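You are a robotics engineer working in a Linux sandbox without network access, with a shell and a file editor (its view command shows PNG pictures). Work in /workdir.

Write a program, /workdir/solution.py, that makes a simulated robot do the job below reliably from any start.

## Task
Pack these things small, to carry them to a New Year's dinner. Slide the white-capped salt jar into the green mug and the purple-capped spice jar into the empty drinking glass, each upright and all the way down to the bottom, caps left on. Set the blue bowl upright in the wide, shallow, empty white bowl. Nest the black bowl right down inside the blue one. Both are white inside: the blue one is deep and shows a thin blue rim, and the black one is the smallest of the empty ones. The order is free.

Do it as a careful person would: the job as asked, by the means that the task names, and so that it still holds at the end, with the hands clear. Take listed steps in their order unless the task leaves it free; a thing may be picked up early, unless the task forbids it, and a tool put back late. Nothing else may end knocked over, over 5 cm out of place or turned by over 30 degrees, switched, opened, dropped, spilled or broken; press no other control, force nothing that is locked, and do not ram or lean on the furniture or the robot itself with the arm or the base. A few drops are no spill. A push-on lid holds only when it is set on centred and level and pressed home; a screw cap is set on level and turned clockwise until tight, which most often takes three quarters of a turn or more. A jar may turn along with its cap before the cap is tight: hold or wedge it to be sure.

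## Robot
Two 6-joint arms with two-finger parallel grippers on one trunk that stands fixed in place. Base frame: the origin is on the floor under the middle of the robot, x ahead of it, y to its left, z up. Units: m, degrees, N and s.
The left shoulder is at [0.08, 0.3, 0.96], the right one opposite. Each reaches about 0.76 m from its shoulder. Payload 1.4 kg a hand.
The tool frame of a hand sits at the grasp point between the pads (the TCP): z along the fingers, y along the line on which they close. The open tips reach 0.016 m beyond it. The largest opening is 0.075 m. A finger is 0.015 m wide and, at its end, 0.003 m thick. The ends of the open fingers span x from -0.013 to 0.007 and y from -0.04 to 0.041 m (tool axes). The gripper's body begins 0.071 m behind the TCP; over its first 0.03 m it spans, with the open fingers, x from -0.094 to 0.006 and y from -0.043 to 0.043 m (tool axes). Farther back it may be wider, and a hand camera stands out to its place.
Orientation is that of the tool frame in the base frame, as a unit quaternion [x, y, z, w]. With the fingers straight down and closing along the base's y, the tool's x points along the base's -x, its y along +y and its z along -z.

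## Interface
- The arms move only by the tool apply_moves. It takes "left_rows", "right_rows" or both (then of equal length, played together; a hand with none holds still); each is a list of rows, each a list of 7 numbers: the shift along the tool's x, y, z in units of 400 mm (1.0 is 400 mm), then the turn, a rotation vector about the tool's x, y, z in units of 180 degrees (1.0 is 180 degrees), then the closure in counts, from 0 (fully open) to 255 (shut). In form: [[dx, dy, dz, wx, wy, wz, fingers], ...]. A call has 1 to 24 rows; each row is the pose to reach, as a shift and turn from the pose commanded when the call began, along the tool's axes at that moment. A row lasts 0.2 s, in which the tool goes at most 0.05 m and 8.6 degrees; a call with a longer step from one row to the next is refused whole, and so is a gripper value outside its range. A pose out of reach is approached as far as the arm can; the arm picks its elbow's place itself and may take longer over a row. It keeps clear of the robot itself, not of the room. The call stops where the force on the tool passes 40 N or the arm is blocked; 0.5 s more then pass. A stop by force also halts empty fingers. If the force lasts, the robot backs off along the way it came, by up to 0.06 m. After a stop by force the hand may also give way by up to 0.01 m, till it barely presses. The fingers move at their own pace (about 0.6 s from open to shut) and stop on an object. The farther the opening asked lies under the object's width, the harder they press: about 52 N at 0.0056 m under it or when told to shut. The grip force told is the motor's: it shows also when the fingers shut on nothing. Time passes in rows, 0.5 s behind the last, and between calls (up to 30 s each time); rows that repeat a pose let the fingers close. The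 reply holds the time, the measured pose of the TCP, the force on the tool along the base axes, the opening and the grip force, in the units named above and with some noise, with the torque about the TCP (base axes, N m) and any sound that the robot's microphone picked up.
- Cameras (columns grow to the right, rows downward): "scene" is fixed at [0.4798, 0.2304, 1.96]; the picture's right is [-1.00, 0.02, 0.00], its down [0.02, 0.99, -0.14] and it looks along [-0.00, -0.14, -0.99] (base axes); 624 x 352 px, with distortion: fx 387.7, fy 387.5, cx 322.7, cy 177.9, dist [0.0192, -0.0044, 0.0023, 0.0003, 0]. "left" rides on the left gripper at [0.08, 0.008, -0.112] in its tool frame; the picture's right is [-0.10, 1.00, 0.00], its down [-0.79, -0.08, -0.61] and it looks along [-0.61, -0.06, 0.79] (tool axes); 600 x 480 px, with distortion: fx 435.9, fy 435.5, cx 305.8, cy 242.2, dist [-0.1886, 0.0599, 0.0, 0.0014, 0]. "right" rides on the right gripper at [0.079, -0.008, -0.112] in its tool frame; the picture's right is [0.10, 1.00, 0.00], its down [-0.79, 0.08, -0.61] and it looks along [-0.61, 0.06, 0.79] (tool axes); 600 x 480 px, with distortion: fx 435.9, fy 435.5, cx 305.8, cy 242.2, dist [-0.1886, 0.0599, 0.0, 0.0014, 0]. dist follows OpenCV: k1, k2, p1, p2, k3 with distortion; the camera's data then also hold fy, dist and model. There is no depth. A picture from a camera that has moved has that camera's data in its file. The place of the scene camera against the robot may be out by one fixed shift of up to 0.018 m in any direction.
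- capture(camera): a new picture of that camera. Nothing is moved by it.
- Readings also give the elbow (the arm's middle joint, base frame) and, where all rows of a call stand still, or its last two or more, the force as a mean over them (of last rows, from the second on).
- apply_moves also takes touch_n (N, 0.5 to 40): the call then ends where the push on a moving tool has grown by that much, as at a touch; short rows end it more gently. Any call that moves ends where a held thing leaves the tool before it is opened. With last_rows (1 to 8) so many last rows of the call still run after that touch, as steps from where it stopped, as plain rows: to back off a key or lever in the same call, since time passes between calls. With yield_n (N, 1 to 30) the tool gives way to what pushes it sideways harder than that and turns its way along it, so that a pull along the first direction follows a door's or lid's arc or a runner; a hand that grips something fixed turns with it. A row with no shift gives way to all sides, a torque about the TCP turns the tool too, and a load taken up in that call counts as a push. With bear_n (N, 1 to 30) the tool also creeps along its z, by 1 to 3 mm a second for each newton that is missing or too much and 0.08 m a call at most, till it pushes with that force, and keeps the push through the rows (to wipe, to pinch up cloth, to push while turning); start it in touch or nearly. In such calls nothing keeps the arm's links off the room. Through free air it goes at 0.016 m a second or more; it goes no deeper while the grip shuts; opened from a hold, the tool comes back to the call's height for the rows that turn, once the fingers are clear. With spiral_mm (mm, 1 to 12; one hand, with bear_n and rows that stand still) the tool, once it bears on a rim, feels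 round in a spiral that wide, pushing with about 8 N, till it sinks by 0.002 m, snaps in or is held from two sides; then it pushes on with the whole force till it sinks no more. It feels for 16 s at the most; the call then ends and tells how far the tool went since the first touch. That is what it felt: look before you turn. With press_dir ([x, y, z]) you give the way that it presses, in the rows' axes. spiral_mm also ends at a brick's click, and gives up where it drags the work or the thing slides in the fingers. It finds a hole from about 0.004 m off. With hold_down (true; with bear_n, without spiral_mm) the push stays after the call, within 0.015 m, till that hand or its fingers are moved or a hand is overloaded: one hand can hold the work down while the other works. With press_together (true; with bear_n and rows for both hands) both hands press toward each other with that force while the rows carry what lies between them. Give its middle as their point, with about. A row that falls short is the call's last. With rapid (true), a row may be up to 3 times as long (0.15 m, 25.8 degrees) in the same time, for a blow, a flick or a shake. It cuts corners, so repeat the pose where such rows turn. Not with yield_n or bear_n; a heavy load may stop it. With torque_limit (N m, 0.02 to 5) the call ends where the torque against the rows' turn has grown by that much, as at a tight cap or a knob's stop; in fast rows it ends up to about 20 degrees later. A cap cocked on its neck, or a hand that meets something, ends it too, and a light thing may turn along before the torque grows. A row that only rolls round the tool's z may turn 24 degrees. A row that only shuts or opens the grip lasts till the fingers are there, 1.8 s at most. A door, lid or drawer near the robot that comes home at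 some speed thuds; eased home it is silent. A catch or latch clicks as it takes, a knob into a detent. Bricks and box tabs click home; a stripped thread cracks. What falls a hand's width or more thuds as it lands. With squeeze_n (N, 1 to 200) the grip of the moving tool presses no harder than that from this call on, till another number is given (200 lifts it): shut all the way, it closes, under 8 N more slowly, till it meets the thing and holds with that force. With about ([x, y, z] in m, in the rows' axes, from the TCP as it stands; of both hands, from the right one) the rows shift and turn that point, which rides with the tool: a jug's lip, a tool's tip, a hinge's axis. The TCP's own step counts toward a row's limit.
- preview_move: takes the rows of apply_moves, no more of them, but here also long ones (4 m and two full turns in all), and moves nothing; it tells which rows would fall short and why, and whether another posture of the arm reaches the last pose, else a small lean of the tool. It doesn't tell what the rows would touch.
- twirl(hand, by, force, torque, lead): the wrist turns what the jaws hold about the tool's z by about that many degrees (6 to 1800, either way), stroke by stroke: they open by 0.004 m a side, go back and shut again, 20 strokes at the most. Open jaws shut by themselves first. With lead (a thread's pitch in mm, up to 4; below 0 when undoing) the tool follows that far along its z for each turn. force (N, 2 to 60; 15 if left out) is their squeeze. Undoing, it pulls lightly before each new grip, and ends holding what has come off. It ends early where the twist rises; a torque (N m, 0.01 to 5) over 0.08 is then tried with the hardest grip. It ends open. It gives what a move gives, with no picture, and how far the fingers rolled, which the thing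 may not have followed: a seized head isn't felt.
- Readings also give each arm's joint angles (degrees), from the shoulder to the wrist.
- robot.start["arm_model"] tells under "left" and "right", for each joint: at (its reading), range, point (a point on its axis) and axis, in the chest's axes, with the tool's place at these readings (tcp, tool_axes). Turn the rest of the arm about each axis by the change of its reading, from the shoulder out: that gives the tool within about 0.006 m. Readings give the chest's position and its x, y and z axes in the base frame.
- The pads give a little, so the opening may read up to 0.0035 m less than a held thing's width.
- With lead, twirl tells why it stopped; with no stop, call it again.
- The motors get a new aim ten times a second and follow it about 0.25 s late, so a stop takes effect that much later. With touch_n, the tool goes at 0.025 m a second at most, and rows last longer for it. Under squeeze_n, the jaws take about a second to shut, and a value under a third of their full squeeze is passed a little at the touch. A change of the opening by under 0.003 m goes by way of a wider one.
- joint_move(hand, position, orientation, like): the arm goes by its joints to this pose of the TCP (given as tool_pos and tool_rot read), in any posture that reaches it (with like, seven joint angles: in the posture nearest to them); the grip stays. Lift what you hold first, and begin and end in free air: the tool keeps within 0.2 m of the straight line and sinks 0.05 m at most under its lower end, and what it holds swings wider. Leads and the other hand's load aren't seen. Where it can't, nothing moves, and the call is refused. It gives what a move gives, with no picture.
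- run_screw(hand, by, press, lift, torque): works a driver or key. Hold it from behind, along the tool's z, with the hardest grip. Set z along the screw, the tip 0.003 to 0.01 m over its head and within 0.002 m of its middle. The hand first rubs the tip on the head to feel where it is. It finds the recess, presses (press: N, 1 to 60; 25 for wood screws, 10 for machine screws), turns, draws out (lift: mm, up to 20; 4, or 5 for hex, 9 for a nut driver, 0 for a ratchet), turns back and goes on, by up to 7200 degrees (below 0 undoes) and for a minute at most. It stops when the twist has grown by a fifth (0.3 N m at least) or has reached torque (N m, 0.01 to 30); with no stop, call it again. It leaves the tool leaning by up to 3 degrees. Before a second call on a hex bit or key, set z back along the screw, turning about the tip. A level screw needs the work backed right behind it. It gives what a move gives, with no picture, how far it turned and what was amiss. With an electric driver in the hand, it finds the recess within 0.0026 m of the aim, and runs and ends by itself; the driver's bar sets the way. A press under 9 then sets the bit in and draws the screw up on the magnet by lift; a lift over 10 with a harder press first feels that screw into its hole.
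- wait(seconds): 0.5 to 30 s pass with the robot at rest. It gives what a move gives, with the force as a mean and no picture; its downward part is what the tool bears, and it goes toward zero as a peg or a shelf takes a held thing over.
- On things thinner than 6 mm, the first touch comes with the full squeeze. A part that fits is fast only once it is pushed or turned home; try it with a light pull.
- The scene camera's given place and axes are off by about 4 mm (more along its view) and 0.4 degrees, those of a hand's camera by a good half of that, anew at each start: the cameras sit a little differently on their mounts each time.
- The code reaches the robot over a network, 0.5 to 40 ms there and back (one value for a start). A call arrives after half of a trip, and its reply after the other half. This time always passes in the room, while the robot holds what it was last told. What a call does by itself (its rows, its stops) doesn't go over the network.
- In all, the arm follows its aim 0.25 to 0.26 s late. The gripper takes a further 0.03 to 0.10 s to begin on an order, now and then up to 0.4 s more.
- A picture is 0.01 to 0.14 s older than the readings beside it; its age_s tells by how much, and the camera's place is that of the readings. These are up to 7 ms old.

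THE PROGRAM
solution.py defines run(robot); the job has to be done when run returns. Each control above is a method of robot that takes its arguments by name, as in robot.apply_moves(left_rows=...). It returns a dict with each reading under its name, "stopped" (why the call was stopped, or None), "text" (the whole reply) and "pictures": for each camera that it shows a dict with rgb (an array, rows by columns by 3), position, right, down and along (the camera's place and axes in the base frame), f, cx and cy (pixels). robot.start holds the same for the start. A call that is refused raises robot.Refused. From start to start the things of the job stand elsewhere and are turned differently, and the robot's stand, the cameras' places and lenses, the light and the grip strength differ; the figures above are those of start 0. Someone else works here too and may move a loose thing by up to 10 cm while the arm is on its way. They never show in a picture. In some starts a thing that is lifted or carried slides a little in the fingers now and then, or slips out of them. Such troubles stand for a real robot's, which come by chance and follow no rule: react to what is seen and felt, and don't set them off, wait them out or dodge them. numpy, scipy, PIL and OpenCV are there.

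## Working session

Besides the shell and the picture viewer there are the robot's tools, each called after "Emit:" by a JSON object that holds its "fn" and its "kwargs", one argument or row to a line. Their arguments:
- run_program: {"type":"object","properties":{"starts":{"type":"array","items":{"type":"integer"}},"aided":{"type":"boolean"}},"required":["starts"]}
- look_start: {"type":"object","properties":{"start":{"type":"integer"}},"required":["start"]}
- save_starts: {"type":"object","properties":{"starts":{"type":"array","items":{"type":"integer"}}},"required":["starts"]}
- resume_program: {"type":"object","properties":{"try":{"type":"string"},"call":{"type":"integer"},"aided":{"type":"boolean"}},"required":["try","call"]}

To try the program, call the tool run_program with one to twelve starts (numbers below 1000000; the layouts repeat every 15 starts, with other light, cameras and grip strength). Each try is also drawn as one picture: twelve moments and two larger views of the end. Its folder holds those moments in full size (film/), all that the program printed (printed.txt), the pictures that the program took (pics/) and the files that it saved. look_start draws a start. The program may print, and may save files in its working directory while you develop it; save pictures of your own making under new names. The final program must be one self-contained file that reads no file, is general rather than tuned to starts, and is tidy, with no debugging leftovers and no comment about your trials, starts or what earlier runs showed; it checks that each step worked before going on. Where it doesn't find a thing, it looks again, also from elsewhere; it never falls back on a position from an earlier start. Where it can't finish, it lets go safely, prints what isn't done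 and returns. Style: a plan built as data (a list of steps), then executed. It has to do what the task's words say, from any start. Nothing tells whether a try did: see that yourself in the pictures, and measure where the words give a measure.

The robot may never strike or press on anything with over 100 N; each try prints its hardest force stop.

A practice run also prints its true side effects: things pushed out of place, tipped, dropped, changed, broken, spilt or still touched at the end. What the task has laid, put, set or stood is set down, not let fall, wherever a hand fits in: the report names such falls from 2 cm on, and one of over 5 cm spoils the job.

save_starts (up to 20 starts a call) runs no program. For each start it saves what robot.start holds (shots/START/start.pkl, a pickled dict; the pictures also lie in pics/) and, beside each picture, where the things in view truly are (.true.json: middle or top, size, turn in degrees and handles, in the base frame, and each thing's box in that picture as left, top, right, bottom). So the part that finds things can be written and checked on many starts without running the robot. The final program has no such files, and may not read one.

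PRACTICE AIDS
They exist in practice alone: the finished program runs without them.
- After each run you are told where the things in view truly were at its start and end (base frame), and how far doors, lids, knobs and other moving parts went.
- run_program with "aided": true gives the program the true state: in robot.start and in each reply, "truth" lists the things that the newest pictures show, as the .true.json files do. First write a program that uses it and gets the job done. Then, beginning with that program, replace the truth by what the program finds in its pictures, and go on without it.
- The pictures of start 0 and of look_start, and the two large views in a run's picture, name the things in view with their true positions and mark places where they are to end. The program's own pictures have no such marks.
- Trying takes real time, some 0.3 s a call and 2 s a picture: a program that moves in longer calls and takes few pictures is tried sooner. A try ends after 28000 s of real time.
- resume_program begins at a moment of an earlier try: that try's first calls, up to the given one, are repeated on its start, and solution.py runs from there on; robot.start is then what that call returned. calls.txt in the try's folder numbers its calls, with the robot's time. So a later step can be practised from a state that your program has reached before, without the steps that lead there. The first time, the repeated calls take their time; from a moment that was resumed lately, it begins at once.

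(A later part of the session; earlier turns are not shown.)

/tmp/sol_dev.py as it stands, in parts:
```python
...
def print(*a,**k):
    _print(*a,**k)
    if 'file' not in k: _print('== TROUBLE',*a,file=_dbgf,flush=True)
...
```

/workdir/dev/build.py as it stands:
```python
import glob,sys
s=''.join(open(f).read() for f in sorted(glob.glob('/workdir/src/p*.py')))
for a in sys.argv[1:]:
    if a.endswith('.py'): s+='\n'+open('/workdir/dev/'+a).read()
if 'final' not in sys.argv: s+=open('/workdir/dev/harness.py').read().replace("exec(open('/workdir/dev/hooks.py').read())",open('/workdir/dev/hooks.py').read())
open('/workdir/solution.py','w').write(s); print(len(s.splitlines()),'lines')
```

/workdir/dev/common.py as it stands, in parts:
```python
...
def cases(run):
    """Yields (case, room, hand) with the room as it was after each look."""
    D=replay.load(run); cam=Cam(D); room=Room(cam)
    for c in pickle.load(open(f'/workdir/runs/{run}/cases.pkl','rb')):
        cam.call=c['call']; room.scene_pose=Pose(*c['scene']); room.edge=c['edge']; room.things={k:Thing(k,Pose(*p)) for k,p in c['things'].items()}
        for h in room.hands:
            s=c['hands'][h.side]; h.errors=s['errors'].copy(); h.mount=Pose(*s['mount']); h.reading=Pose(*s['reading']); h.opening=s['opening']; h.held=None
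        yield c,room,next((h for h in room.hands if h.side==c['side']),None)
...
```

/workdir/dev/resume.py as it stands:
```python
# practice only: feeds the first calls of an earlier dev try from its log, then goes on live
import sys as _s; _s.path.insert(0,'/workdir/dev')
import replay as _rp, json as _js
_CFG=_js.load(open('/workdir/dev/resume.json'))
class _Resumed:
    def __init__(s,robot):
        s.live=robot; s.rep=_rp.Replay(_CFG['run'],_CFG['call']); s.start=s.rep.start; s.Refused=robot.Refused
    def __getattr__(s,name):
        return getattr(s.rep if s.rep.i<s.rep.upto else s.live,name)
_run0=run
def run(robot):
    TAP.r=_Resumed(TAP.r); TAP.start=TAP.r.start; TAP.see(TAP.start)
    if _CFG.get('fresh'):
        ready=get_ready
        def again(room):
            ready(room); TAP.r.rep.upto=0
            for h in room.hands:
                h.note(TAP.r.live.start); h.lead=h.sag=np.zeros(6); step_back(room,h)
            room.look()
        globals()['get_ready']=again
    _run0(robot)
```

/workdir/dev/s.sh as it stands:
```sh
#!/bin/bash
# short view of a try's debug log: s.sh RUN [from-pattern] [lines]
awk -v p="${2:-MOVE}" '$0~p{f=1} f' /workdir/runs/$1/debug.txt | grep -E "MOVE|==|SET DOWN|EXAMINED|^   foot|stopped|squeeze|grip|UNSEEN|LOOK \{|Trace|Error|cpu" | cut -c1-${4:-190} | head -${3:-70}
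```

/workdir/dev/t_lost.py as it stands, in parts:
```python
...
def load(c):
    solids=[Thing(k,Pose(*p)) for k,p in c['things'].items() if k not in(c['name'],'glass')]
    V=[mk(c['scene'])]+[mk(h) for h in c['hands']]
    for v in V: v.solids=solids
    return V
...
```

```bash
cd /workdir; cat src/p2_vision.py
```

```text
# ------------------------------------------------------------------ things

# A cue is a colour mix that is higher on one side of an edge, or along a thin line.
Cue = namedtuple("Cue", "mix line strong")
WHITE = Cue((0.15, 0.15, 0.7), False, 0.08)
DARK = Cue((-0.33, -0.33, -0.33), False, 0.12)
GREEN = Cue((-0.5, 1.0, -0.5), False, 0.06)
PURPLE = Cue((0.5, -1.0, 0.5), False, 0.05)
BLUE = Cue((-1.0, 0.0, 1.0), False, 0.08)
BRIGHT_LINE = Cue((0.5, 0.0, 0.5), True, 0.03)
DARK_LINE = Cue((-0.33, -0.33, -0.33), True, 0.03)

# A ring is a circle round a thing's axis. Its part is "rim" (all round, seen from above, with the
# cue inside), "far" (where it is the outline, likewise), "lip" (the near half, with the cue outside),
# "band" (on the near wall, with the cue above) or "hem" (likewise, with the cue below).
Ring = namedtuple("Ring", "cue radius height part")
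# Flanks are the two side outlines of a cylinder.
Flanks = namedtuple("Flanks", "cue radius low high")
# The outline is a list of (radius, height). Floor is the height at which a thing rests inside, or
# None for a closed one. It is searched for by its mark, which has to reach score, and the brightness
# inside the mark, against that around it, has to lie in the range shade. Its edges serve for fits.
Shape = namedtuple("Shape", "label outline floor mark score shade edges")

WHITE_RIM = Ring(WHITE, .115, .044, "rim")
BLUE_RIM = Ring(WHITE, .094, .085, "rim")
BLACK_RIM = Ring(WHITE, .073, .068, "rim")
GLASS_RIM = Ring(DARK_LINE, .0388, .091, "rim")
SALT_CAP = Ring(WHITE, .0264, .083, "far")
SPICE_CAP = Ring(PURPLE, .0188, .0885, "far")
PEPPER_CAP = Ring(DARK, .0188, .0885, "far")

SHAPES = {
    "white": Shape("white bowl", [(.055, 0), (.085, .036), (.115, .041), (.115, .045)], .009,
                   WHITE_RIM, .55, (.9, 2), [WHITE_RIM]),
    "blue": Shape("blue bowl", [(.034, 0), (.043, .01), (.074, .05), (.095, .085)], .018,
                  BLUE_RIM, .45, (.78, 2), [BLUE_RIM, Ring(BLUE, .0925, .0845, "lip")]),
    "black": Shape("black bowl", [(.034, 0), (.043, .01), (.063, .03), (.072, .05), (.075, .068)], .01,
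                   BLACK_RIM, .43, (.85, 2), [BLACK_RIM, Ring(DARK, .073, .068, "lip")]),
    "mug": Shape("green mug", [(.0395, 0), (.0395, .095)], .007,
                 Ring(BRIGHT_LINE, .0375, .095, "rim"), .12, (.2, 1.5),
                 [Ring(WHITE, .0392, .095, "far"), Ring(GREEN, .0375, .0945, "lip"),
                  Flanks(GREEN, .039, .012, .09), Ring(GREEN, .038, .002, "band")]),
    "glass": Shape("drinking glass", [(.036, 0), (.04, .092)], .012, GLASS_RIM, .28, (.5, 1.18), [GLASS_RIM]),
    "salt": Shape("salt jar", [(.027, 0), (.027, .083)], None, SALT_CAP, .65, (1.0, 3),
                  [SALT_CAP, Ring(WHITE, .0264, .0667, "band"),
                   Flanks(BLUE, .027, .024, .028), Ring(BLUE, .027, .0235, "band")]),
    "spice": Shape("spice jar", [(.02, 0), (.02, .089)], None, SPICE_CAP, .55, (.3, 1.0),
                   [SPICE_CAP, Flanks(PURPLE, .0194, .074, .087), Ring(PURPLE, .0195, .073, "band"),
                    Flanks(PURPLE, .02, .026, .052), Ring(PURPLE, .02, .024, "band")]),
    "pepper": Shape("pepper jar", [(.02, 0), (.02, .089)], None, PEPPER_CAP, .6, (0, .45), [PEPPER_CAP]),
    "handle": Shape("mug handle", [(.016, .02), (.016, .086)], None, None, None, None, []),
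}

# Further edges that show when a jar lies on its side.
LYING_EDGES = {
    "salt": [Ring(WHITE, .0264, .083, "hem"), Flanks(WHITE, .0264, .069, .081), Ring(WHITE, .027, .053, "hem"),
             Flanks(BLUE, .027, .03, .05), Flanks(DARK, .026, .003, .018), Ring(DARK, .025, .002, "band")],
    "spice": [Ring(PURPLE, .0194, .089, "hem"), Ring(PURPLE, .02, .053, "hem"), Flanks(DARK, .019, .003, .018),
              Ring(DARK, .018, .002, "band")],
}

# Points on an edge, the edge's direction there, and the way to the side with the cue.
Samples = namedtuple("Samples", "cue points along inward")


class Thing:
    """A thing whose pose is at the middle of its foot, with z along its axis."""

    def __init__(self, name, pose):
        self.name, self.shape, self.pose = name, SHAPES[name], pose
        self.radius, self.height = self.shape.outline[-1]
        self.is_jar = self.shape.floor is None
        # How much higher than planned it is taken, since a bowl's wall is thicker farther down.
        self.grip_rise = 0.0

    @classmethod
    def standing(cls, name, foot):
        return cls(name, Pose(np.array(foot, float), np.eye(3)))

    @classmethod
    def lying(cls, name, spot, heading):
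        """A jar on its side, with its middle over the spot and its cap toward the heading."""
        radius, height = SHAPES[name].outline[-1]
        return cls(name, Pose(spot + radius * UP - height / 2 * level(heading), turn_onto(UP, level(heading))))

    @property
    def foot(self):
        return self.pose.p

    @property
    def axis(self):
        return self.pose.R[:, 2]

    @property
    def top(self):
        return self.foot + self.height * self.axis

    @property
    def middle(self):
        return (self.foot + self.top) / 2

    @property
    def tilt(self):
        return np.arccos(np.clip(self.axis[2], -1, 1))

    @property
    def has_fallen(self):
        return self.tilt > np.radians(5)

    @property
    def lies(self):
        return self.is_jar and self.tilt > np.pi / 4

    def section(self, points):
        """The points as (radius, height) about the thing's axis, and the wall's radius at each."""
        local = (points - self.foot) @ self.pose.R
        radii, heights = np.array(self.shape.outline).T
        wall = np.interp(local[..., 2], heights, radii, left=0, right=0)
        return np.stack([np.hypot(local[..., 0], local[..., 1]), local[..., 2]], -1), wall

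    def distance(self, points, hollow=False):
        """How far points lie outside the thing, whose hollow counts as solid; or else from its wall."""
        spot, wall = self.section(points)
        outline = np.array(self.shape.outline)
        corners = np.vstack([[-1, outline[0, 1]], outline, [-1, outline[-1, 1]]])[:-1 if hollow else None]
        gap = np.inf
        for a, b in zip(corners, corners[1:]):
            share = np.clip((spot - a) @ (b - a) / dot(b - a, b - a), 0, 1)
            gap = np.minimum(gap, np.linalg.norm(spot - a - share[..., None] * (b - a), axis=-1))
        return gap if hollow else np.where(spot[..., 0] < wall, -gap, gap)

    def has_room_for(self, name):
        return not self.is_jar and self.radius > SHAPES[name].outline[-1][0] + 0.005

    def holds(self, other):
        """Whether the other thing's lowest point lies in this one's hollow."""
        skin = other.pose.to_base(other.skin())
        lowest = (skin[np.argmin(skin[:, 2])] + other.middle) / 2 if other.tilt > 0.3 else other.foot + 0.002 * UP
        return self.has_room_for(other.name) and self.distance(lowest) < 0

    def is_pierced_by(self, jar):
        """Whether a lying jar would reach through this thing's wall."""
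        core = np.linspace(jar.foot, jar.top, 9)[1:-1]
        return jar.lies and self.distance(core, hollow=not self.is_jar).min() < jar.radius / 2

    def hides(self, points, eye):
        """Which of the points the thing hides from the eye."""
        steps = np.minimum(np.arange(0.002, 0.2, 0.006), np.linalg.norm(eye - points, axis=-1).min())
        spot, wall = self.section(points[:, None] + steps[:, None] * unit(eye - points)[:, None])
        inside = spot[..., 0] < wall
        return inside.any(1) & (self.is_jar | (~inside & (wall > 0)).any(1))

    def skin(self):
        """Points on the outside, in the thing's own axes."""
        around = level(np.arange(16) * np.pi / 8)
        return np.vstack([radius * around + height * UP for radius, height in self.shape.outline])

    def samples(self, view):
        """The thing's edges as the view would show them."""
        eye = (view.pose.p - self.foot) @ self.pose.R
        per_metre = view.focal[0] / np.linalg.norm(eye - self.height * UP) / 2.5
        for edge in self.shape.edges + (LYING_EDGES[self.name] if self.lies else []):
            make = ring_samples if isinstance(edge, Ring) else flank_samples
            points, along, inward = make(edge, eye, per_metre)
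            points = self.pose.to_base(points)
            seen = np.ones(len(points), bool)
            for other in view.solids:
                if other.name != self.name and seen.any():
                    seen &= ~other.hides(points, view.pose.p)
            yield Samples(edge.cue, points[seen], along[seen] @ self.pose.R.T, inward[seen] @ self.pose.R.T)


def ring_samples(ring, eye, per_metre):
    count = int(np.clip(2 * np.pi * ring.radius * per_metre, 48, 150))
    outward = level(np.arange(count) * 2 * np.pi / count)
    points = ring.radius * outward + ring.height * UP
    to_eye = unit(eye - points)
    facing, above = dot(outward, to_eye), to_eye[:, 2]
    seen, inward = {
        "rim": (above > 0.04, -outward),
        "far": ((facing < 0.05) & (above > 0.05), -outward),
        "lip": (facing > 0.1, outward - UP),
        "band": (facing > 0.55, 0 * outward + UP),
        "hem": (facing > 0.55, 0 * outward - UP),
    }[ring.part]
    return points[seen], np.cross(UP, outward)[seen], inward[seen]


def flank_samples(flanks, eye, per_metre):
    away = np.hypot(*eye[:2])
    sideways = away / np.linalg.norm(eye - flanks.high * UP)
    count = int(np.clip((flanks.high - flanks.low) * per_metre * sideways, 3, 40)) if sideways > 0.55 else 0
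    aside = np.arccos(min(flanks.radius / away, 1.0))
    outward = np.repeat(level(heading_of(eye) + np.array([aside, -aside])), count, 0)
    heights = np.tile(np.linspace(flanks.low, flanks.high, count), 2)
    return flanks.radius * outward + heights[:, None] * UP, UP + 0 * outward, -outward


# ------------------------------------------------------------------ vision

def sample(image, pixels):
    """Interpolates a one-channel image at any array of pixel places."""
    places = pixels.reshape(-1, 2).astype(np.float32)
    padded = np.zeros((len(places) // 1024 + 1, 1024, 2), np.float32)
    padded.reshape(-1, 2)[:len(places)] = places
    values = cv2.remap(image, padded, None, cv2.INTER_LINEAR, borderMode=cv2.BORDER_REPLICATE)
    return values.ravel()[:len(places)].reshape(pixels.shape[:-1])


class View:
    """A picture with its camera's pose, which a fit may move away from guess.

    The picture's free part is what the robot doesn't cover; solids may hide edges in it.
    """

    def __init__(self, picture):
        self.rgb = np.asarray(picture["rgb"])
        self.focal = np.array([picture["f"], picture.get("fy", picture["f"])])
        self.centre = np.array([picture["cx"], picture["cy"]])
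        self.dist = np.array(picture.get("dist", np.zeros(5)))
        self.pose = self.guess = Pose(np.array(picture["position"], float),
                                      axes_of(picture["right"], picture["down"], picture["along"]))
        self.free = np.zeros(self.rgb.shape[:2], np.float32)
        self.free[3:-3, 3:-3] = 1
        self.solids = []

    def project(self, points):
        local = (points - self.pose.p) @ self.pose.R
        depth = np.maximum(local[..., 2], 1e-3)
        x, y = np.clip(local[..., 0] / depth, -6, 6), np.clip(local[..., 1] / depth, -6, 6)
        r2 = np.minimum(x * x + y * y, 1.5)
        k1, k2, p1, p2, k3 = self.dist
        gain = 1 + r2 * (k1 + r2 * (k2 + r2 * k3))
        bent = np.stack([x * gain + 2 * p1 * x * y + p2 * (r2 + 2 * x * x),
                         y * gain + p1 * (r2 + 2 * y * y) + 2 * p2 * x * y], -1)
        return bent * self.focal + self.centre

    def hide(self, points, margin):
        """Leaves out the part of the picture that a convex solid covers, and margin pixels more."""
        if ((points - self.pose.p) @ self.pose.R[:, 2]).min() > 0:
            hull = cv2.convexHull(self.project(points).round().astype(np.int32))
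            cv2.fillConvexPoly(self.free, hull, 0)
            cv2.polylines(self.free, [hull], True, 0, 2 * margin)

    def shows(self, pixels):
        return sample(self.free, pixels) > 0.99

    @cached_property
    def usual_colour(self):
        return np.percentile(self.rgb[self.free > 0][::7], 70, axis=0) + 1

    @lru_cache(maxsize=12)
    def channel(self, cue, blur):
        """The cue's colour mix, blurred, with the picture's usual colour taken for white."""
        mixed = cv2.transform(np.float32(self.rgb), np.array([cue.mix]) / self.usual_colour)
        return cv2.GaussianBlur(mixed, (0, 0), blur)

    def values(self, cue, points):
        """The cue's channel at these points, and nan where the picture doesn't show them."""
        pixels = self.project(points)
        return np.where(self.shows(pixels), sample(self.channel(cue, 0.8), pixels), np.nan)

    def edge_pixels(self, edge):
        """Where an edge's samples lie in the picture, and its normals toward the cue."""
        pixels = self.project(edge.points)
        along = unit(self.project(edge.points + 1e-4 * edge.along) - pixels)
        normals = along[:, ::-1] * [1, -1]
        inward = self.project(edge.points + 1e-4 * edge.inward) - pixels
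        return pixels, normals * np.sign(dot(normals, inward))[:, None]

    def response(self, cue, pixels, normals, blur):
        """How strongly the cue shows across given normals, and what speaks against it."""
        image = self.channel(cue, blur)
        across = normals * (2.0 if cue.line else 1.3) * blur
        along = across[..., ::-1] * [1, -1]
        inside, outside = sample(image, pixels + across), sample(image, pixels - across)
        against = np.abs(sample(image, pixels + along) - sample(image, pixels - along)) / cue.strong
        if cue.line:
            return (sample(image, pixels) - np.maximum(inside, outside)) / cue.strong, against / 2
        return (inside - outside) / cue.strong, against

    def edge_offsets(self, cue, pixels, normals, reach):
        """For each pixel, how far along its normal the best edge lies, and whether there is one."""
        steps = np.arange(-reach - 0.5, reach + 0.6, 0.5)
        places = pixels[:, None] + steps[:, None] * normals[:, None]
        strength, against = self.response(cue, places, normals[:, None], 0.9)
        before, middle, after = strength[:, :-2], strength[:, 1:-1], strength[:, 2:]
        peak = (middle >= before) & (middle > after) & (middle > 0.3) & (middle > 1.5 * against[:, 1:-1])
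        peak &= self.shows(places[:, 1:-1])
        merit = peak * np.sqrt(np.clip(middle, 0, 4)) * np.exp(-1.2 * (steps[1:-1] / reach)**2)
        best = np.arange(len(pixels)), merit.argmax(1)
        bend = np.minimum(before[best] - 2 * middle[best] + after[best], -1e-6)
        nudge = np.clip(0.25 * (before[best] - after[best]) / bend, -0.5, 0.5)
        return steps[1:-1][best[1]] + nudge, merit[best] > 0

    def match(self, cue, pixels, normals, blur):
        """For each row of edge pixels, how well it matches the blurred picture."""
< truncated lines 300-317 >
...ound += (free & sharp & (np.abs(offsets) < 1.3)).sum()
        return Support(total, shown, found)


class Support(namedtuple("Support", "total shown found")):
    @property
    def confirms(self):
        return self.found >= max(12, 0.5 * self.shown)

    @property
    def worth(self):
        return self.found / (self.shown + 25)

    def beats(self, other):
        """Whether this is a thing's place rather than the other."""
        return self.found / max(self.total, 24) > max(0.5, other.found / max(other.shown, 1) + 0.2)

    @property
    def denies(self):
        return self.shown >= 16 and self.found < 0.22 * self.shown


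def spread(*slack):
    """The covariance of parts that are each uncertain by so much."""
    return np.diag(np.square(slack))


STILL = spread(*[1e-5] * 6)
ON_COUNTER = spread(.02, .02, .0005, .002, .002, .001)


def fit(views, view_spread, things, thing_spreads, reaches):
    """Moves views and things till the things' edges lie on those of the pictures.

    The spreads are the covariances of their twists: one for all views, and one for each thing.
    reaches gives the search width in pixels for each round.
    """
    starts = [thing.pose for thing in things]
    stiffness = np.linalg.inv(block_diag(view_spread, *thing_spreads))
    state = np.concatenate([view.guess.twist_to(view.pose) for view in views] + [np.zeros(6)] * len(things))
    for reach in reaches:
        slopes, offsets = edge_equations(views, things, reach)
        step = np.zeros(len(state))
        for _ in range(5):
            weights = 1 / (1 + ((offsets - slopes @ step) / (0.3 * reach))**2)**2
            step = np.linalg.solve(slopes.T @ (weights[:, None] * slopes) + stiffness,
                                   slopes.T @ (weights * offsets) - stiffness @ state)
        state += step
        twists = state.reshape(-1, 6)
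        for view, twist in zip(views, twists):
            view.pose = view.guess.twisted(twist)
        for thing, start, twist in zip(things, starts, twists[len(views):]):
            thing.pose = start.twisted(twist)


def edge_equations(views, things, reach):
    """One linear equation in the twists of views and things for each edge sample that is found."""
    count = len(views) + len(things)
    all_slopes, all_offsets = [np.zeros((0, 6 * count))], [np.zeros(0)]
    for v, view in enumerate(views):
        for t, thing in enumerate(things, len(views)):
            for edge in thing.samples(view):
                pixels, normals = view.edge_pixels(edge)
                offsets, found = view.edge_offsets(edge.cue, pixels, normals, reach)
                found &= view.shows(pixels)
                points, pixels, normals = edge.points[found], pixels[found], normals[found]
                nudged = view.project(points[:, None] + 1e-5 * np.eye(3))
                pull = dot(nudged - pixels[:, None], normals[:, None]) / 1e-5
                slopes = np.zeros((len(points), count, 6))
                slopes[:, v] = -np.hstack([pull, np.cross(points - view.pose.p, pull)])
                slopes[:, t] = np.hstack([pull, np.cross(points - thing.pose.p, pull)])
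                all_slopes.append(slopes.reshape(len(points), 6 * count))
                all_offsets.append(offsets[found])
    return np.vstack(all_slopes), np.concatenate(all_offsets)


def aim_roughly(view, things):
    """Turns a view whose axes may be several degrees out onto the things that it shows."""
    steps = np.arange(-75, 76, 3)
    shifts = np.stack(np.meshgrid(steps, steps), -1).reshape(-1, 2)
    options = []
    for roll in np.radians(np.arange(-6, 6.1, 2)):
        view.pose = Pose(view.guess.p, view.guess.R @ turn([0, 0, roll]))
        match = np.zeros(len(shifts))
        for edge in (edge for thing in things for edge in thing.samples(view)):
            pixels, normals = view.edge_pixels(edge)
            match += view.match(edge.cue, pixels[::2] + shifts[:, None], normals[::2], 2.2)
        right, down = shifts[match.argmax()] / view.focal
        options.append((match.max(), view.pose.R @ turn([down, -right, 0])))
    view.pose = Pose(view.guess.p, max(options, key=lambda option: option[0])[1])


def search(score, anchor, pose, slack, margin=0.03):
    """The best pose, with its score, among those that differ from pose by a twist of the anchor.

    The twist is in the anchor's axes and about as large as slack. score takes a row of poses and a
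    length by which to blur the pictures, and gives up to 1 for each pose. A new pose has to beat
    the given one by margin.
    """
    chance = np.random.default_rng(0)
    relative = anchor.inverse().times(pose)
    middle, cloud = np.zeros(6), np.eye(6)
    for blur in (0.003, 0.003, 0.002, 0.0015, 0.001, 0.0007, 0.0005):
        draws = chance.multivariate_normal(middle, cloud, 1500)
        twists = draws * slack
        poses = anchor.times(Pose(twists[:, :3], turn(twists[:, 3:]))).times(relative)
        order = np.argsort(0.004 * dot(draws, draws) - score(poses, blur))
        middle, cloud = draws[order[:8]].mean(0), 1.5 * np.cov(draws[order[:30]].T)
    before, after = score(row_of([pose, poses.at(order[0])]), 0.001)
    return (poses.at(order[0]), after) if after > before + margin else (pose, before)


def edge_score(views, thing):
    """A score for poses of the thing: how well its edges match the views."""
    edges = [(view, edge.cue, (edge.points - thing.foot) @ thing.pose.R, *view.edge_pixels(edge))
             for view in views for edge in thing.samples(view)]

    def score(poses, blur):
        total, count = np.zeros(len(poses.p)), 1
        for view, cue, points, pixels, normals in edges:
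            shown = view.shows(pixels)
            count += shown.sum()
            total += view.match(cue, view.project(poses.to_base(points[shown])), normals[shown],
                                view.blur_for(thing, blur))
        return total / count

    return score


def refine(views, thing):
    """Fits a thing, whose pose is only roughly known, to views that stay as they are."""
    slack = np.array([.005, .005, .004, .03, .03, .12] if thing.is_jar else [.006, .006, .007, .12, .12, .12])
    for view in views:
        view.guess = view.pose
    fit(views[:1], STILL, [thing], [spread(*slack * [2, 2, .2, .5, .5, 1])], (4, 3, 2))
    thing.pose = search(edge_score(views, thing), Pose(thing.middle, np.eye(3)), thing.pose, slack)[0]
    fit(views, block_diag(*[STILL] * len(views)), [thing], [spread(*slack)], (5, 3, 2))


def evidence(views, thing):
    """How much a scene view and a hand's view speak for a thing's pose."""
    above, close = (view.support(thing) for view in views)
    if close.denies or above.found + close.found < 40:
        return 0.0
    usual = 0.38 if thing.lies else 0.45
    return sum(weight * (support.found - usual * support.shown) for weight, support in ((2, above), (1, close)))


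class Imprint:
    """The pattern on the near side of a jar's label, by which it is recognised in later views."""

    def __init__(self, view, jar):
        eye = (view.pose.p - jar.foot) @ jar.pose.R
        around = jar.radius * level(heading_of(eye) + np.arcsin(np.linspace(-0.8, 0.8, 25)))
        points = (around + np.arange(0.025, 0.052, 0.0015)[:, None, None] * UP).reshape(-1, 3)
        self.view, self.jar, self.cue = view, copy(jar), jar.shape.edges[-1].cue
        self.points = points[view.shows(view.project(jar.pose.to_base(points)))]

    def pattern(self, view, poses, blur):
        pixels = view.project(poses.to_base(self.points))
        return sample(view.channel(self.cue, self.view.blur_for(self.jar, blur)), pixels), view.shows(pixels)

    def likeness(self, view, poses, blur):
        """The correlation with the pattern that the view shows, for each pose of the jar."""
        patterns, shown = self.pattern(view, poses, blur)
        pair = [patterns, self.pattern(self.view, self.jar.pose, blur)[0]]
        count = shown.sum(-1, keepdims=True) + 1
        pair = [unit((one - dot(one, shown)[..., None] / count) * shown) for one in pair]
        return dot(*pair)


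# The part of the counter that is searched, as a grid.
CELL = 0.002
AREA = np.stack(np.meshgrid(np.arange(0.3, 0.92, CELL), np.arange(-0.7, 0.7, CELL), [COUNTER],
                            indexing="ij"), -1)[:, :, 0]


def ring_places(view, name):
    """The feet on the counter at which a thing's top ring is seen, and how clearly."""
    shape = SHAPES[name]
    ring = shape.mark
    pixels = view.project(AREA + ring.height * UP)
    image, shown = sample(view.channel(ring.cue, 0.8), pixels), view.shows(pixels)
    width = max(1.5 * (view.pose.p[2] - COUNTER) / view.focal[0] / CELL, 1.5)

    def moved(layer, shift):
        matrix = np.float32([[1, 0, -shift[1]], [0, 1, -shift[0]]])
        return cv2.warpAffine(layer, matrix, layer.shape[::-1], borderMode=cv2.BORDER_REPLICATE)

    score = np.zeros(image.shape, np.float32)
    directions = level(np.arange(32) * np.pi / 16)
    for outward in directions:
        inside, outside = moved(image, -width * outward), moved(image, width * outward)
        along = width * np.cross(UP, outward)
        against = np.abs(moved(image, along) - moved(image, -along))
        if ring.cue.line:
            strength = np.maximum(image - np.maximum(inside, outside) - against / 4, 0) * shown
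        else:
            strength = np.maximum(inside - outside - against, 0) * shown
        vote = strength / (strength + ring.cue.strong / 2) / len(directions)
        score += moved(vote, ring.radius / CELL * outward)
    peaks = (score == cv2.dilate(score, np.ones((11, 11)))) & (score > shape.score)
    return AREA[peaks], score[peaks]


def attitudes(thing):
    """The ways in which a fallen thing may rest, with its middle over the origin."""
    for tilt in np.radians([0, 70, 90] if thing.is_jar else [0, 15, 28, 40, 52, 62]):
        count = max(int(28 * np.sin(tilt)), 1)
        for R in turn(tilt * level(np.arange(count) * 2 * np.pi / count)):
            lowest = (thing.skin() @ R[2]).min()
            yield Pose((COUNTER - lowest) * UP - flat(R[:, 2]) * thing.height / 2, R)


def fallen_things(view, name, near):
    """The likeliest poses, as things, in which a view from above shows a fallen thing near a point."""
    steps = np.arange(-0.18, 0.181, 0.004)
    shifts = np.stack(np.meshgrid(steps, steps, [0.0]), -1).reshape(-1, 3)
    bare = copy(view)
    bare.solids = []
    options = []
    for pose in attitudes(Thing.standing(name, near)):
        guess = Thing(name, pose.shifted(flat(near)))
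        moves = (view.project(guess.top + shifts) - view.project(guess.top))[:, None]
        edges = list(guess.samples(bare))[:None if guess.is_jar else 1]
        match = 0
        for edge in edges:
            pixels, normals = view.edge_pixels(edge)
            match += view.match(edge.cue, pixels + moves, normals, 1.2)
        match = match / (sum(len(edge.points) for edge in edges) + 1) - 2 * dot(shifts, shifts)
        options.append((match.max(), Thing(name, guess.pose.shifted(shifts[match.argmax()]))))
    chosen = []
    for _, guess in sorted(options, key=lambda option: -option[0]):
        if all(np.linalg.norm(guess.top - other.top) + np.linalg.norm(guess.foot - other.foot) > 0.04
               for other in chosen):
            chosen.append(guess)
    return chosen[:5]


def disc(thing, inner, outer, height):
    """Points between two radii about the thing's axis."""
    radii = np.linspace(inner, outer, 7)[:, None, None]
    return thing.pose.to_base((radii * level(np.arange(24) * np.pi / 12)).reshape(-1, 3) + height * UP)


def looks_right(view, thing):
    """Whether the thing's inside is as bright as it should be, unlike a filled one's, and a mug is green."""
    inside = -view.values(DARK, disc(thing, 0, 0.7 * thing.radius, 0.85 * thing.height))
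    around = -view.values(DARK, disc(thing, 1.3 * thing.radius, 1.3 * thing.radius + 0.03, thing.height / 2))
    if np.isnan(inside).all() or np.isnan(around).all():
        return False
    if thing.name == "mug":
        green = [view.values(GREEN, disc(thing, thing.radius, 0.072, height)) for height in (0.03, 0.075)]
        if np.sum(np.nan_to_num(green) > GREEN.strong) < 8:
            return False
    low, high = thing.shape.shade
    return low < np.nanmedian(inside) / np.nanpercentile(around, 60) < high


def sightings(view, name, others, near=None):
    """The likeliest places, as things, at which a thing stands free on the counter; those near a point count more."""
    feet, scores = ring_places(view, name)
    if near is not None:
        scores -= 0.1 * np.maximum(np.linalg.norm(flat(feet - near), axis=-1) / SHAPES[name].mark.radius - 6, 0)
    options = []
    for index in np.argsort(-scores):
        thing = Thing.standing(name, feet[index])
        outline = thing.pose.to_base(thing.skin())
        clear = all(other.distance(outline).min() > -0.012 and not other.holds(thing) for other in others)
        if clear and len(options) < 3 and looks_right(view, thing):
            fit([view], STILL, [thing], [ON_COUNTER], (4, 3, 2))
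            options.append((scores[index] + view.support(thing).worth, thing))
    return [thing for _, thing in sorted(options, key=lambda option: -option[0])]


def handle_of(view, mug):
    """The mug's handle, as an upright cylinder where most green stands out from the mug."""
    headings = np.radians(np.arange(0, 360, 6))
    spots = [Thing.standing("handle", mug.foot + 0.06 * level(heading)) for heading in headings]
    arch = [(0.05, 0.082), (0.06, 0.08), (0.068, 0.072), (0.073, 0.055), (0.066, 0.035)]
    points = np.array([mug.foot + out * level(headings) + up * UP for out, up in arch])
    beside = ~mug.hides(points.reshape(-1, 3), view.pose.p).reshape(points.shape[:2])
    behind = points + 0.02 * unit(points - view.pose.p)
    beside &= ~mug.hides(behind.reshape(-1, 3), 2 * mug.top - view.pose.p).reshape(points.shape[:2])
    green = np.nan_to_num(view.values(GREEN, points))
    return spots[np.argmax(np.where(beside, green, 0.3 * green).sum(0))]


def counter_edge(view, things):
    """How far ahead the counter begins: the nearest line across before which the colour changes."""
    feet = np.array([thing.foot for thing in things])
    ahead = np.arange(feet[:, 0].min() - 0.03, 0.2, -CELL)
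    across = np.arange(feet[:, 1].min() - 0.1, feet[:, 1].max() + 0.05, 0.004)
    points = np.stack(np.meshgrid(ahead, across, [COUNTER], indexing="ij"), -1)[:, :, 0]
    colours = np.stack([view.values(cue, points) / cue.strong for cue in (DARK, BLUE)], -1)
    for thing in things:
        colours[thing.hides(points.reshape(-1, 3), view.pose.p).reshape(points.shape[:2])] = np.nan
    change = np.nan_to_num(np.linalg.norm(colours[4:] - colours[:-4], axis=-1))
    strength = np.percentile(change, 60, axis=1)
    first = np.argmax(strength > min(0.5 * strength.max(), 0.6))
    return ahead[2 + first + np.argmax(strength[first:first + 4])]
```

```bash
cd /workdir; python3 dev/build.py resume.py; echo '{"run":"039_start198","call":123}' > dev/resume.json
```

```text
2259 lines
```

Emit:
{"fn": "resume_program", "kwargs": {
  "try": "runs/039_start198",
  "call": 123,
  "aided": true
}}

```text
start 198: the program ran to its end; ended at 534 s after 251 calls; force stops 0; side effects: none; picture: runs/041_start198/film.png
truly, at the start (base frame, m): coarse salt jar middle [0.665, -0.19, 0.954], turned -90.0 degrees; mug middle [0.73, -0.005, 0.961], turned -76.0 degrees; garlic powder jar middle [0.679, 0.193, 0.957], turned -59.0 degrees; tumbler middle [0.641, 0.331, 0.96], turned -35.0 degrees; noodle bowl middle [0.473, -0.288, 0.956], turned 177.0 degrees; pasta bowl middle [0.506, 0.062, 0.936], turned 99.0 degrees; cereal bowl middle [0.493, 0.305, 0.948], turned -178.0 degrees; oven mode dial middle [0.367, -0.63, 0.812], turned to 0.0 degrees (shut 0.0, open 270.0); top drawer middle [0.628, -0.249, 0.784], slid to 0.0 (shut 0.0, open 0.475); pan cupboard door middle [0.429, 0.241, 0.513], turned to 0.0 degrees (shut 0.0, open 108.0); garlic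 powder cap middle [0.679, 0.193, 0.995], turned -59.0 degrees; coarse salt cap middle [0.665, -0.19, 0.989], turned -90.0 degrees; second drawer middle [0.628, -0.249, 0.639], slid to 0.0 (shut 0.0, open 0.475); rear left burner knob middle [0.719, -0.493, 0.925], turned to 0.0 degrees (shut 0.0, open 150.0)
truly, at the end (base frame, m): coarse salt jar middle [0.728, 0.008, 0.961], turned -76.0 degrees; mug middle [0.731, -0.005, 0.961], turned -78.0 degrees; garlic powder jar middle [0.644, 0.331, 0.969], turned -98.0 degrees; tumbler middle [0.641, 0.331, 0.96], turned -35.0 degrees; noodle bowl middle [0.489, 0.102, 0.963], turned -141.0 degrees; pasta bowl middle [0.493, 0.101, 0.936], turned 102.0 degrees; cereal bowl middle [0.49, 0.103, 0.972], turned 160.0 degrees; oven mode dial middle [0.367, -0.63, 0.812], turned to 0.0 degrees (shut 0.0, open 270.0)
truly, parts that move: oven mode dial turns from 0 (shut) to 270 (open) degrees: 0 at the start, 0 to 0 on the way, 0 at the end; top drawer slides from 0 (shut) to 475 (open) mm: 0 at the start, 0 to 0 on the way, 0 at the end; pan cupboard door turns from 0 (shut) to 108 (open) degrees: 0 at the start, 0 to 0 on the way, 0 at the end; second drawer slides from 0 (shut) to 475 (open) mm: 0 at the start, 0 to 0 on the way, 0 at the end; rear left burner knob turns from 0 (shut) to 150 (open) degrees: 0 at the start, 0 to 0 on the way, 0 at the end; pepper mill crank turns from 0 (shut) to 360 (open) degrees: 0 at the start, 0 to 0 on the way, 0 at the end; front left burner knob turns from 0 (shut) to 150 (open) degrees: 0 at the start, 0 to 0 on the way, 0 at the end; kitchen scale tare button slides from 0 (shut) to 2 (open) mm: -0 at the start, -0 to -0 on the way, -0 at the end
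the blue bowl has swung down in the fingers
the right arm doesn't reach
right arm: the salt jar has slipped out
```

```bash
cd /workdir; awk '/swung down/{f=1} f' runs/041_start198/debug.txt | cut -c1-220 | head -70
```

```text
== TROUBLE the blue bowl has swung down in the fingers
== place 
== roll_down 
    route foot z [33. 37. 62. 81. 97. 97. 97. 91. 53.] tilt [43. 43. 43. 43. 43. 43. 43. 43. 43.]
  #126 r n11 t208 d[-112.88  -27.49  -38.9 ] p[ 473.1 -203.4 1066.4] F[6.2, 1.5, -1.7] w14.6 g49.7   
  #127 r n4 t210 d[-13.21  10.49  -4.55] p[ 480.3 -212.1 1075.4] F[4.5, 0.7, -1.6] w14.6 g49.6   
       miss [ 1.3 -1.1  1.8] [-0.2 -0.1 -0.8] sag [ 0.3 -2.8 -0.6 -6.9  0.3  0.1]
    settled [ 1.3 -1.1  1.8] [-0.2 -0.1 -0.8] sag [ 0.3 -2.8 -0.6 -6.9  0.3  0.1]
  #128 r n14 t213 d[  7.21 -83.87  -2.86] p[ 439.8 -226.3 1042.6] F[1.8, -0.1, 1.0] w14.6 g49.8   
  #129 r n14 t216 d[  6.36 -90.22 -15.71] p[ 397.3 -239.1  993.9] F[0.2, -1.1, 4.1] w14.6 g49.2   
       miss [ 1.3 -0.3 -6.5] [-0.7  1.3  0.6] sag [-0.3  0.7  0.3  0.4  0.5 -0.5]
  #130 r n4 t218 d[-0.4   6.71  0.01] p[ 396.8 -237.9  994.5] F[3.6, -1.6, -1.4] w14.6 g49.9   
       miss [ 0.5 -1.3 -0.7] [-0.1 -0.2  0.4] sag [-0.5  0.8  0.3 -0.4  0.6 -0.1]
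== let_go 
  #131 r n2 t219 d[0. 0. 0.] p[ 396.  -238.3  990.3] F[2.4, 0.1, -1.1] w39.7 g0.0   
== TROUBLE the right arm doesn't reach
  #132 r n2 t220 d[0. 0. 0.] p[ 395.4 -237.8  986.4] F[2.9, 0.2, -2.7] w54.8 g0.1   
  #133 r n2 t221 d[0. 0. 0.] p[ 395.9 -238.3  986.6] F[3.1, -0.8, -1.4] w69.7 g0.2   
  #134 r n6 t223 d[ -0.86  35.1  -18.08] p[ 378.7 -240.1 1018.8] F[1.0, 0.3, -5.2] w69.7 g0.0   
       miss [ 2.9 -0.6  0.8] [-0.3 -0.2  0.1] sag [-0.7  0.9 -0.2 -0.4  0.7 -0.4]
    settled [ 2.9 -0.6  0.8] [-0.3 -0.2  0.1] sag [-0.7  0.9 -0.2 -0.4  0.7 -0.4]
  #135 r n16 t227 d[-197.76  109.75 -209.15] p[ 223.  -468.1 1155.5] F[2.0, 2.2, -2.9] w69.7 g0.0   
  #136 r n2 t228 d[0. 0. 0.] p[ 223.  -468.3 1155.1] F[-0.6, 0.9, -3.0] w74.8 g0.1   
  #137 r n2 t229 d[0. 0. 0.] p[ 223.  -468.3 1155.1] F[-0.8, 0.6, -3.8] w74.8 g0.0   
  #138 r n2 t230 d[0. 0. 0.] p[ 223.  -468.3 1155.2] F[0.2, 1.5, -3.5] w74.8 g0.3   
LOOK  UNSEEN {'blue'} white[-1.9  6.7  0.6] blue[ 4.8 -2.3  0.5]
       whi82/85 blu16/74 bla51/71 sal39/39 spi27/27 mug28/44 gla28/48 pep30/30
== seek blue
  #141 r n10 t232 d[ 70.82 255.81   3.91] p[ 360.3 -251.7 1098. ] F[0.2, -1.1, 1.4] w74.8 g0.0   
  #142 r n2 t233 d[0. 0. 0.] p[ 360.4 -251.7 1097.7] F[-1.1, -0.6, 1.2] w74.8 g0.0   
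LOOK  UNSEEN {'blue'} hand [-0.4  1.  -1.3] white[-2.   6.9  0.9] blue[ 4.8 -2.3  0.5]
       whi83/85 blu20/74 bla51/71 sal38/38 spi27/27 mug28/44 gla28/48 pep30/30 || whi55/55 blu29/202 sal42/74 mug38/38 pep11/25
EXAMINED blue[0.4 4.5 3.3]
   foot blue  (array([ 497.5, -230.6,  916.8]), 'tilt', 0.1, 'in', None, ['62/74', '190/203'])
  #145 r n2 t239 d[0. 0. 0.] p[ 360.3 -251.8 1097.5] F[-0.7, -0.4, 1.0] w74.8 g0.0   
  #146 r n10 t242 d[ 101.44 -189.25 -154.51] p[ 222.  -468.  1156.9] F[1.0, 1.1, -2.2] w74.8 g0.0   
  #147 r n2 t243 d[0. 0. 0.] p[ 222.  -468.  1156.9] F[0.9, 0.9, -2.2] w74.8 g0.0   
MOVE blue ('right', 'merit', 25, 'pitch', 31, 'white', array([0.49, 0.11, 0.92]), array([0., 0., 1.]))
== pick 
  #148 r n8 t245 d[ 32.61 213.59  61.58] p[ 377.2 -329.3 1085.5] F[-0.5, -1.3, 1.9] w74.8 g0.0   
LOOK   hand [0.4 0.6 0.9] white[-1.9  6.7  1. ] blue[-1.5  5.9  2.5]
       whi83/85 blu62/74 bla51/71 sal38/38 spi27/27 mug28/44 gla29/48 pep30/30 || blu73/75 pep25/25
  #151 r n5 t247 d[84.52 44.72 39.82] p[ 409.4 -236.7 1050.3] F[-2.2, -0.7, -0.2] w74.8 g0.0   
  #152 r n3 t248 d[-5.02  4.29 -4.19] p[ 411.6 -239.4 1051.2] F[-1.0, 0.7, 0.0] w74.8 g0.1   
       miss [-1.  -1.7  0.9] [-0.1  0.3 -0.2] sag [-0.1  0.6  0.3 -0.6 -0.1 -0.2]
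    settled [-1.  -1.7  0.9] [-0.1  0.3 -0.2] sag [-0.1  0.6  0.3 -0.6 -0.1 -0.2]
LOOK   hand [-0.7  0.8  0.2] white[-1.9  6.6  1. ] blue[-1.8  6.   1.9]
       whi83/85 blu52/64 bla50/71 sal37/37 spi27/27 mug27/44 gla28/48 pep30/30 || blu101/129 sal63/67 pep26/26
  #155 r n2 t249 d[0. 0. 0.] p[ 411.7 -239.4 1051.2] F[-0.8, 0.1, -0.4] w74.8 g0.0   
  #156 r n5 t251 d[ -0.5  -12.36  16.38] p[ 411.5 -240.9 1031.1] F[3.1, 1.4, 2.5] w74.8 g0.0   
       miss [-0.2 -0.  -1.6] [-0.   0.4  0.1] sag [-0.1  0.6  0.3 -0.6 -0.1 -0.4]
  #157 r n6 t253 d[ -0.27 -14.36  22.39] p[ 411.  -241.1 1008.2] F[-2.9, -0.5, -0.7] w74.8 g0.1   
       miss [-0.1 -1.3 -0.4] [-0.2  0.4 -0. ] sag [-0.3  0.8  0.3 -0.6 -0.1 -0.6]
LOOK   hand [ 0.  -0.4  0.3] white[-1.9  6.6  1. ] blue[-1.4  5.6  1.9]
       whi83/85 blu51/63 bla50/71 sal38/38 spi27/27 mug28/44 gla27/48 pep30/30 || blu97/128 sal8/14
  #160 r n4 t254 d[-0.56 -6.52 10.94] p[ 410.8 -242.6  996.6] F[1.4, 0.5, 3.7] w74.8 g0.1   
       miss [0.3 0.8 0.5] [-0.1  0.1  0.2] sag [-0.3  1.   0.3 -0.6 -0.1 -0.6]
  #161 r n4 t256 d[ 1.06 -6.67 10.62] p[ 410.6 -242.3  983.8] F[-0.6, -0.3, 2.5] w74.8 g0.1   
       miss [ 0.6 -0.2  2.2] [ 0.  -0.1 -0.1] sag [-0.3  1.   0.3 -0.6 -0.1 -0.6]
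    settled [ 0.6 -0.2  2.2] [ 0.  -0.1 -0.1] sag [-0.3  1.   0.3 -0.6 -0.1 -0.6]
LOOK   hand [-0.1 -0.3 -0.2] white[-1.9  6.6  1.1] blue[-1.4  5.5  2. ]
       whi83/85 blu51/63 bla50/71 sal38/38 spi27/27 mug27/44 gla28/48 pep30/30 || blu56/86
  #164 r n2 t258 d[0. 0. 0.] p[ 413.3 -242.1  984.2] F[-1.8, 0.7, 1.3] w11.1 g47.3 {'squeeze_n': 50}  
  #165 r n7 t260 d[ -1.36  23.88 -43.57] p[ 390.2 -245.2 1005.3] F[-4.0, -0.6, -7.6] w10.8 g45.9   
       miss [20.7  3.4 24. ] [ 1.3 -6.5  0.5] sag [-0.3  0.8 -1.7 -3.9  0.8 -0.6]
  #166 r n5 t262 d[ -3.51  29.67 -12.89] p[ 405.3 -246.3 1020.9] F[-6.5, 2.2, -10.5] w10.8 g45.7   
       miss [5.7 4.6 8.5] [ 0.9 -2.8  0.6] sag [-0.3 -0.  -1.7 -6.   1.7 -0.6]
  #167 r n3 t263 d[ 3.96  7.25 -3.  ] p[ 410.  -242.4 1025.1] F[6.3, -1.2, -1.6] w10.8 g46.8   
       miss [1.  0.7 4.3] [ 0.1 -1.   0. ] sag [-0.2 -0.6 -1.7 -6.5  1.8 -0.5]
    settled [1.  0.7 4.3] [ 0.1 -1.   0. ] sag [-0.2 -0.6 -1.7 -6.5  1.8 -0.5]
```

View /workdir/runs/041_start198/film.png

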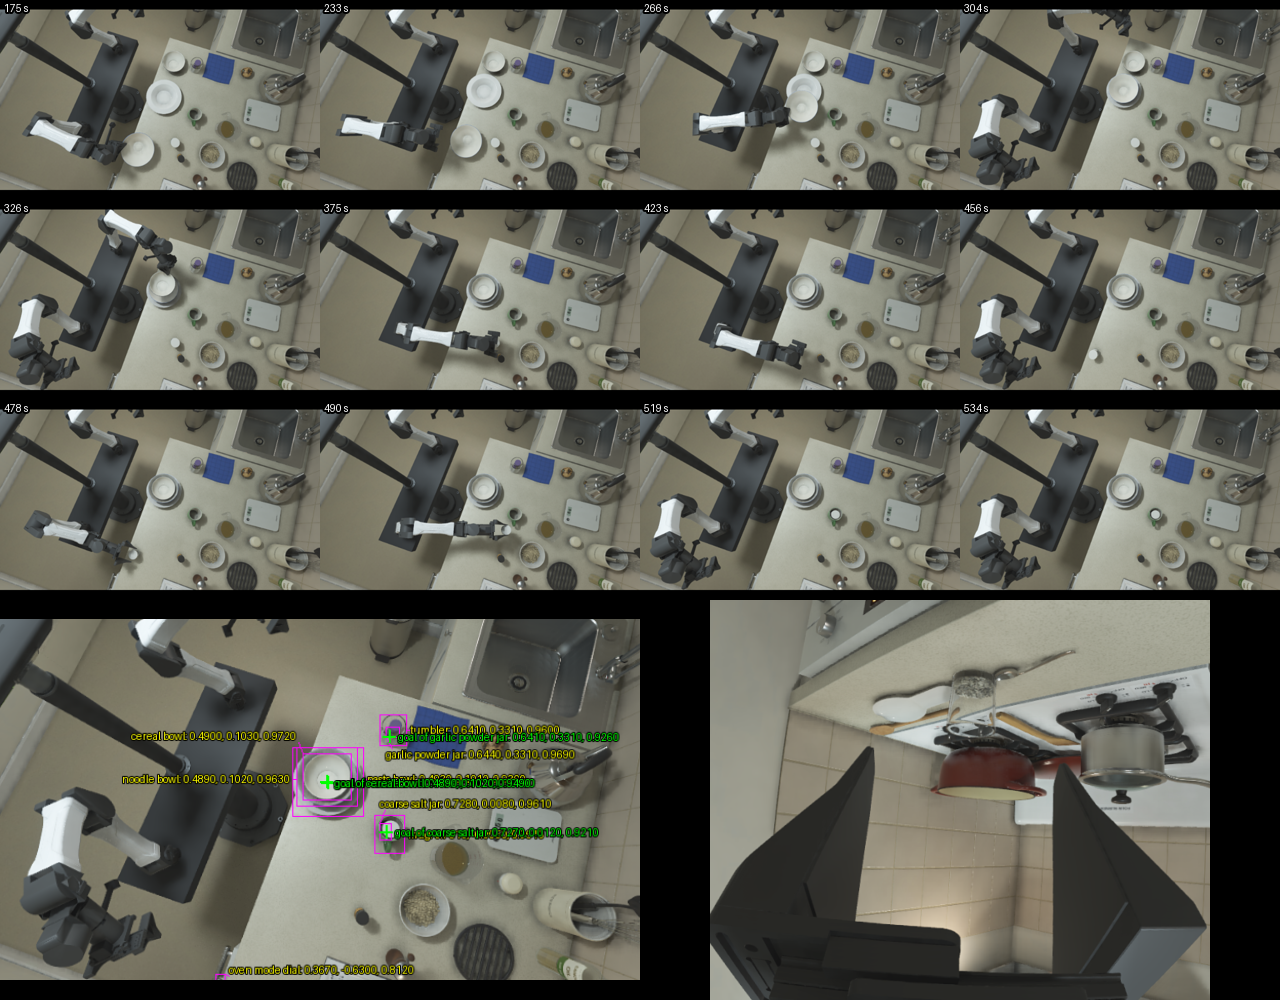

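```bash
cd /workdir; python3 - <<'E'
import pickle
C=pickle.load(open('runs/041_start198/cases.pkl','rb'))
last=None
for c in C:
    t=c['truth'].get('white')
    if t is not None:
        p=t[0].round(3).tolist()
        if p!=last: print(c['call'],p)
        last=p
E
dev/s.sh 041_start198 "MOVE salt" 40
```

```text
53 [0.506, 0.062, 0.936]
125 [0.493, 0.101, 0.936]
MOVE salt ('right', 'merit', 13, 'pitch', 57, None, array([ 0.45, -0.33,  0.91]), array([0., 0., 1.]))
== pick 
  #260 r n2 t382 d[0. 0. 0.] p[ 663.8 -187.1  999.1] F[4.5, 1.2, 0.0] w51.0 g49.9 {'squeeze_n': 50}  
LOOK   hand [0.4 1.5 0.5] grip [-0.3 -1.   0.4] [-0.5 -0.1 -0.9] score 0.94 salt[-0.7  6.6 -0.4]tilt0.7/2 mug[-0.6  5.6  1.2]
== place 
  #265 r n9 t388 d[  72.17  -76.19 -122.73] p[ 546.1 -291.7 1040.5] F[2.4, 0.3, 1.4] w0.0 g2.4  stopped in row 9 (right hand): the held thing left the tool; the commanded pose is now the mea
== TROUBLE right arm: the salt jar has slipped out
LOOK  UNSEEN {'salt'} salt[-32.6 -19.7   0. ] mug[-0.2  6.2  1.2]
== seek salt
LOOK  UNSEEN {'salt'} hand [ 0.1 -0.7 -0.1] salt[-32.6 -19.7   0. ] mug[-0.1  6.5  1.1]
EXAMINED salt[1.3 8.5 0.6]
   foot salt  (array([ 584.3, -256.5,  914.6]), 'tilt', 0.0, 'in', None, ['34/35', '92/96'])
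MOVE salt ('right', 'merit', 13, 'pitch', 42, None, array([ 0.45, -0.33,  0.91]), array([0., 0., 1.]))
== pick 
  #295 r n2 t432 d[0. 0. 0.] p[ 582.8 -266.   998.4] F[1.5, 0.3, 0.0] w51.0 g48.4 {'squeeze_n': 50}  
LOOK   hand [ 0.2 -0.1  0.2] grip [0. 0. 0.] [ 0. -0.  0.] score 0.98 salt[ 0.6  6.7 -0.2]tilt0.8/1 mug[-0.2  6.3  1.2]
== place 
LOOK   hand [-0.   0.7 -0.5] grip [ 0. -0. -0.] [-0. -0.  0.] score 0.98 salt[0.4 5.7 0.2] mug[-0.2  6.3  1.2]
LOOK   hand [-0.1  0.6 -0.1] grip [0. 0. 0.] [ 0. -0.  0.] score 0.98 salt[0.2 5.9 1.8]tilt0.3/1 mug[-0.1  6.4  1.2]
    SET DOWN [-1.1  0.4 -0.8] [-0.1  0.7 -0.2] sag [-0.  -0.6  0.3 -0.1 -0.  -0.1] foot [ 452.  -327.7  914.9] tilt 0.7 true (array([ 0.45, -0.33,  0.95]), 1)
== let_go 
LOOK  UNSEEN {'salt'} salt[1.  6.3 0. ] mug[-0.2  6.6  1.2]
== seek salt
LOOK  UNSEEN {'salt'} hand [-0.1 -0.3 -0. ] salt[1.  6.3 0. ] mug[-0.1  6.5  1.2]
EXAMINED salt[3.  6.6 2. ]
   foot salt  (array([ 454.1, -327.4,  916. ]), 'tilt', 0.1, 'in', None, ['26/29', '99/104'])
MOVE salt ('right', 'merit', 13, 'pitch', 84, 'mug', array([0.73, 0.02, 0.92]), array([0., 0., 1.]))
== pick 
  #341 r n2 t482 d[0. 0. 0.] p[ 443.8 -332.4  993.6] F[-0.2, 0.0, 1.7] w51.0 g49.1 {'squeeze_n': 50}  
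LOOK   hand [0. 0. 0.] grip [ 0.  0. -0.] [-0.  0. -0.] score 0.97 salt[2.8 7.7 2.9]tilt0.4/1 mug[-0.1  6.6  1.2]
== place 
LOOK   hand [0. 0. 0.] grip [ 0.  0. -0.] [ 0. -0.  0.] score 0.94 salt[ 1.6 11.7  1.1]tilt4.5/4 mug[-0.1  6.7  1.2]
LOOK   hand [0. 0. 0.] grip [0. 0. 0.] [-0. -0.  0.] score 0.92 salt[-0.1 11.7  2. ]tilt7.9/7 mug[-0.6  7.   1.2]
    SET DOWN [-2.1  0.9  1.7] [-0.5  0.7  0.2] sag [ 0.  -0.6  0.5 -0.4  0.1  0.2] foot [727.8  19.1 939.4] tilt 0.9 true (array([0.73, 0.01, 0.98]), 1)
== let_go 
LOOK  UNSEEN {'salt'} salt[-0.2 11.1  0.7] mug[-0.3  6.6  1.2]
== seek salt
LOOK  UNSEEN {'salt'} hand [-0.4  0.   0. ] salt[-0.2 11.1  0.7] mug[0.1 6.1 1.3]
EXAMINED salt[-1.4  7.7  0.5]
   foot salt  (array([726.6,  15.7, 921.5]), 'tilt', 0.0, 'in', 'mug', ['30/30', '42/42'])
```

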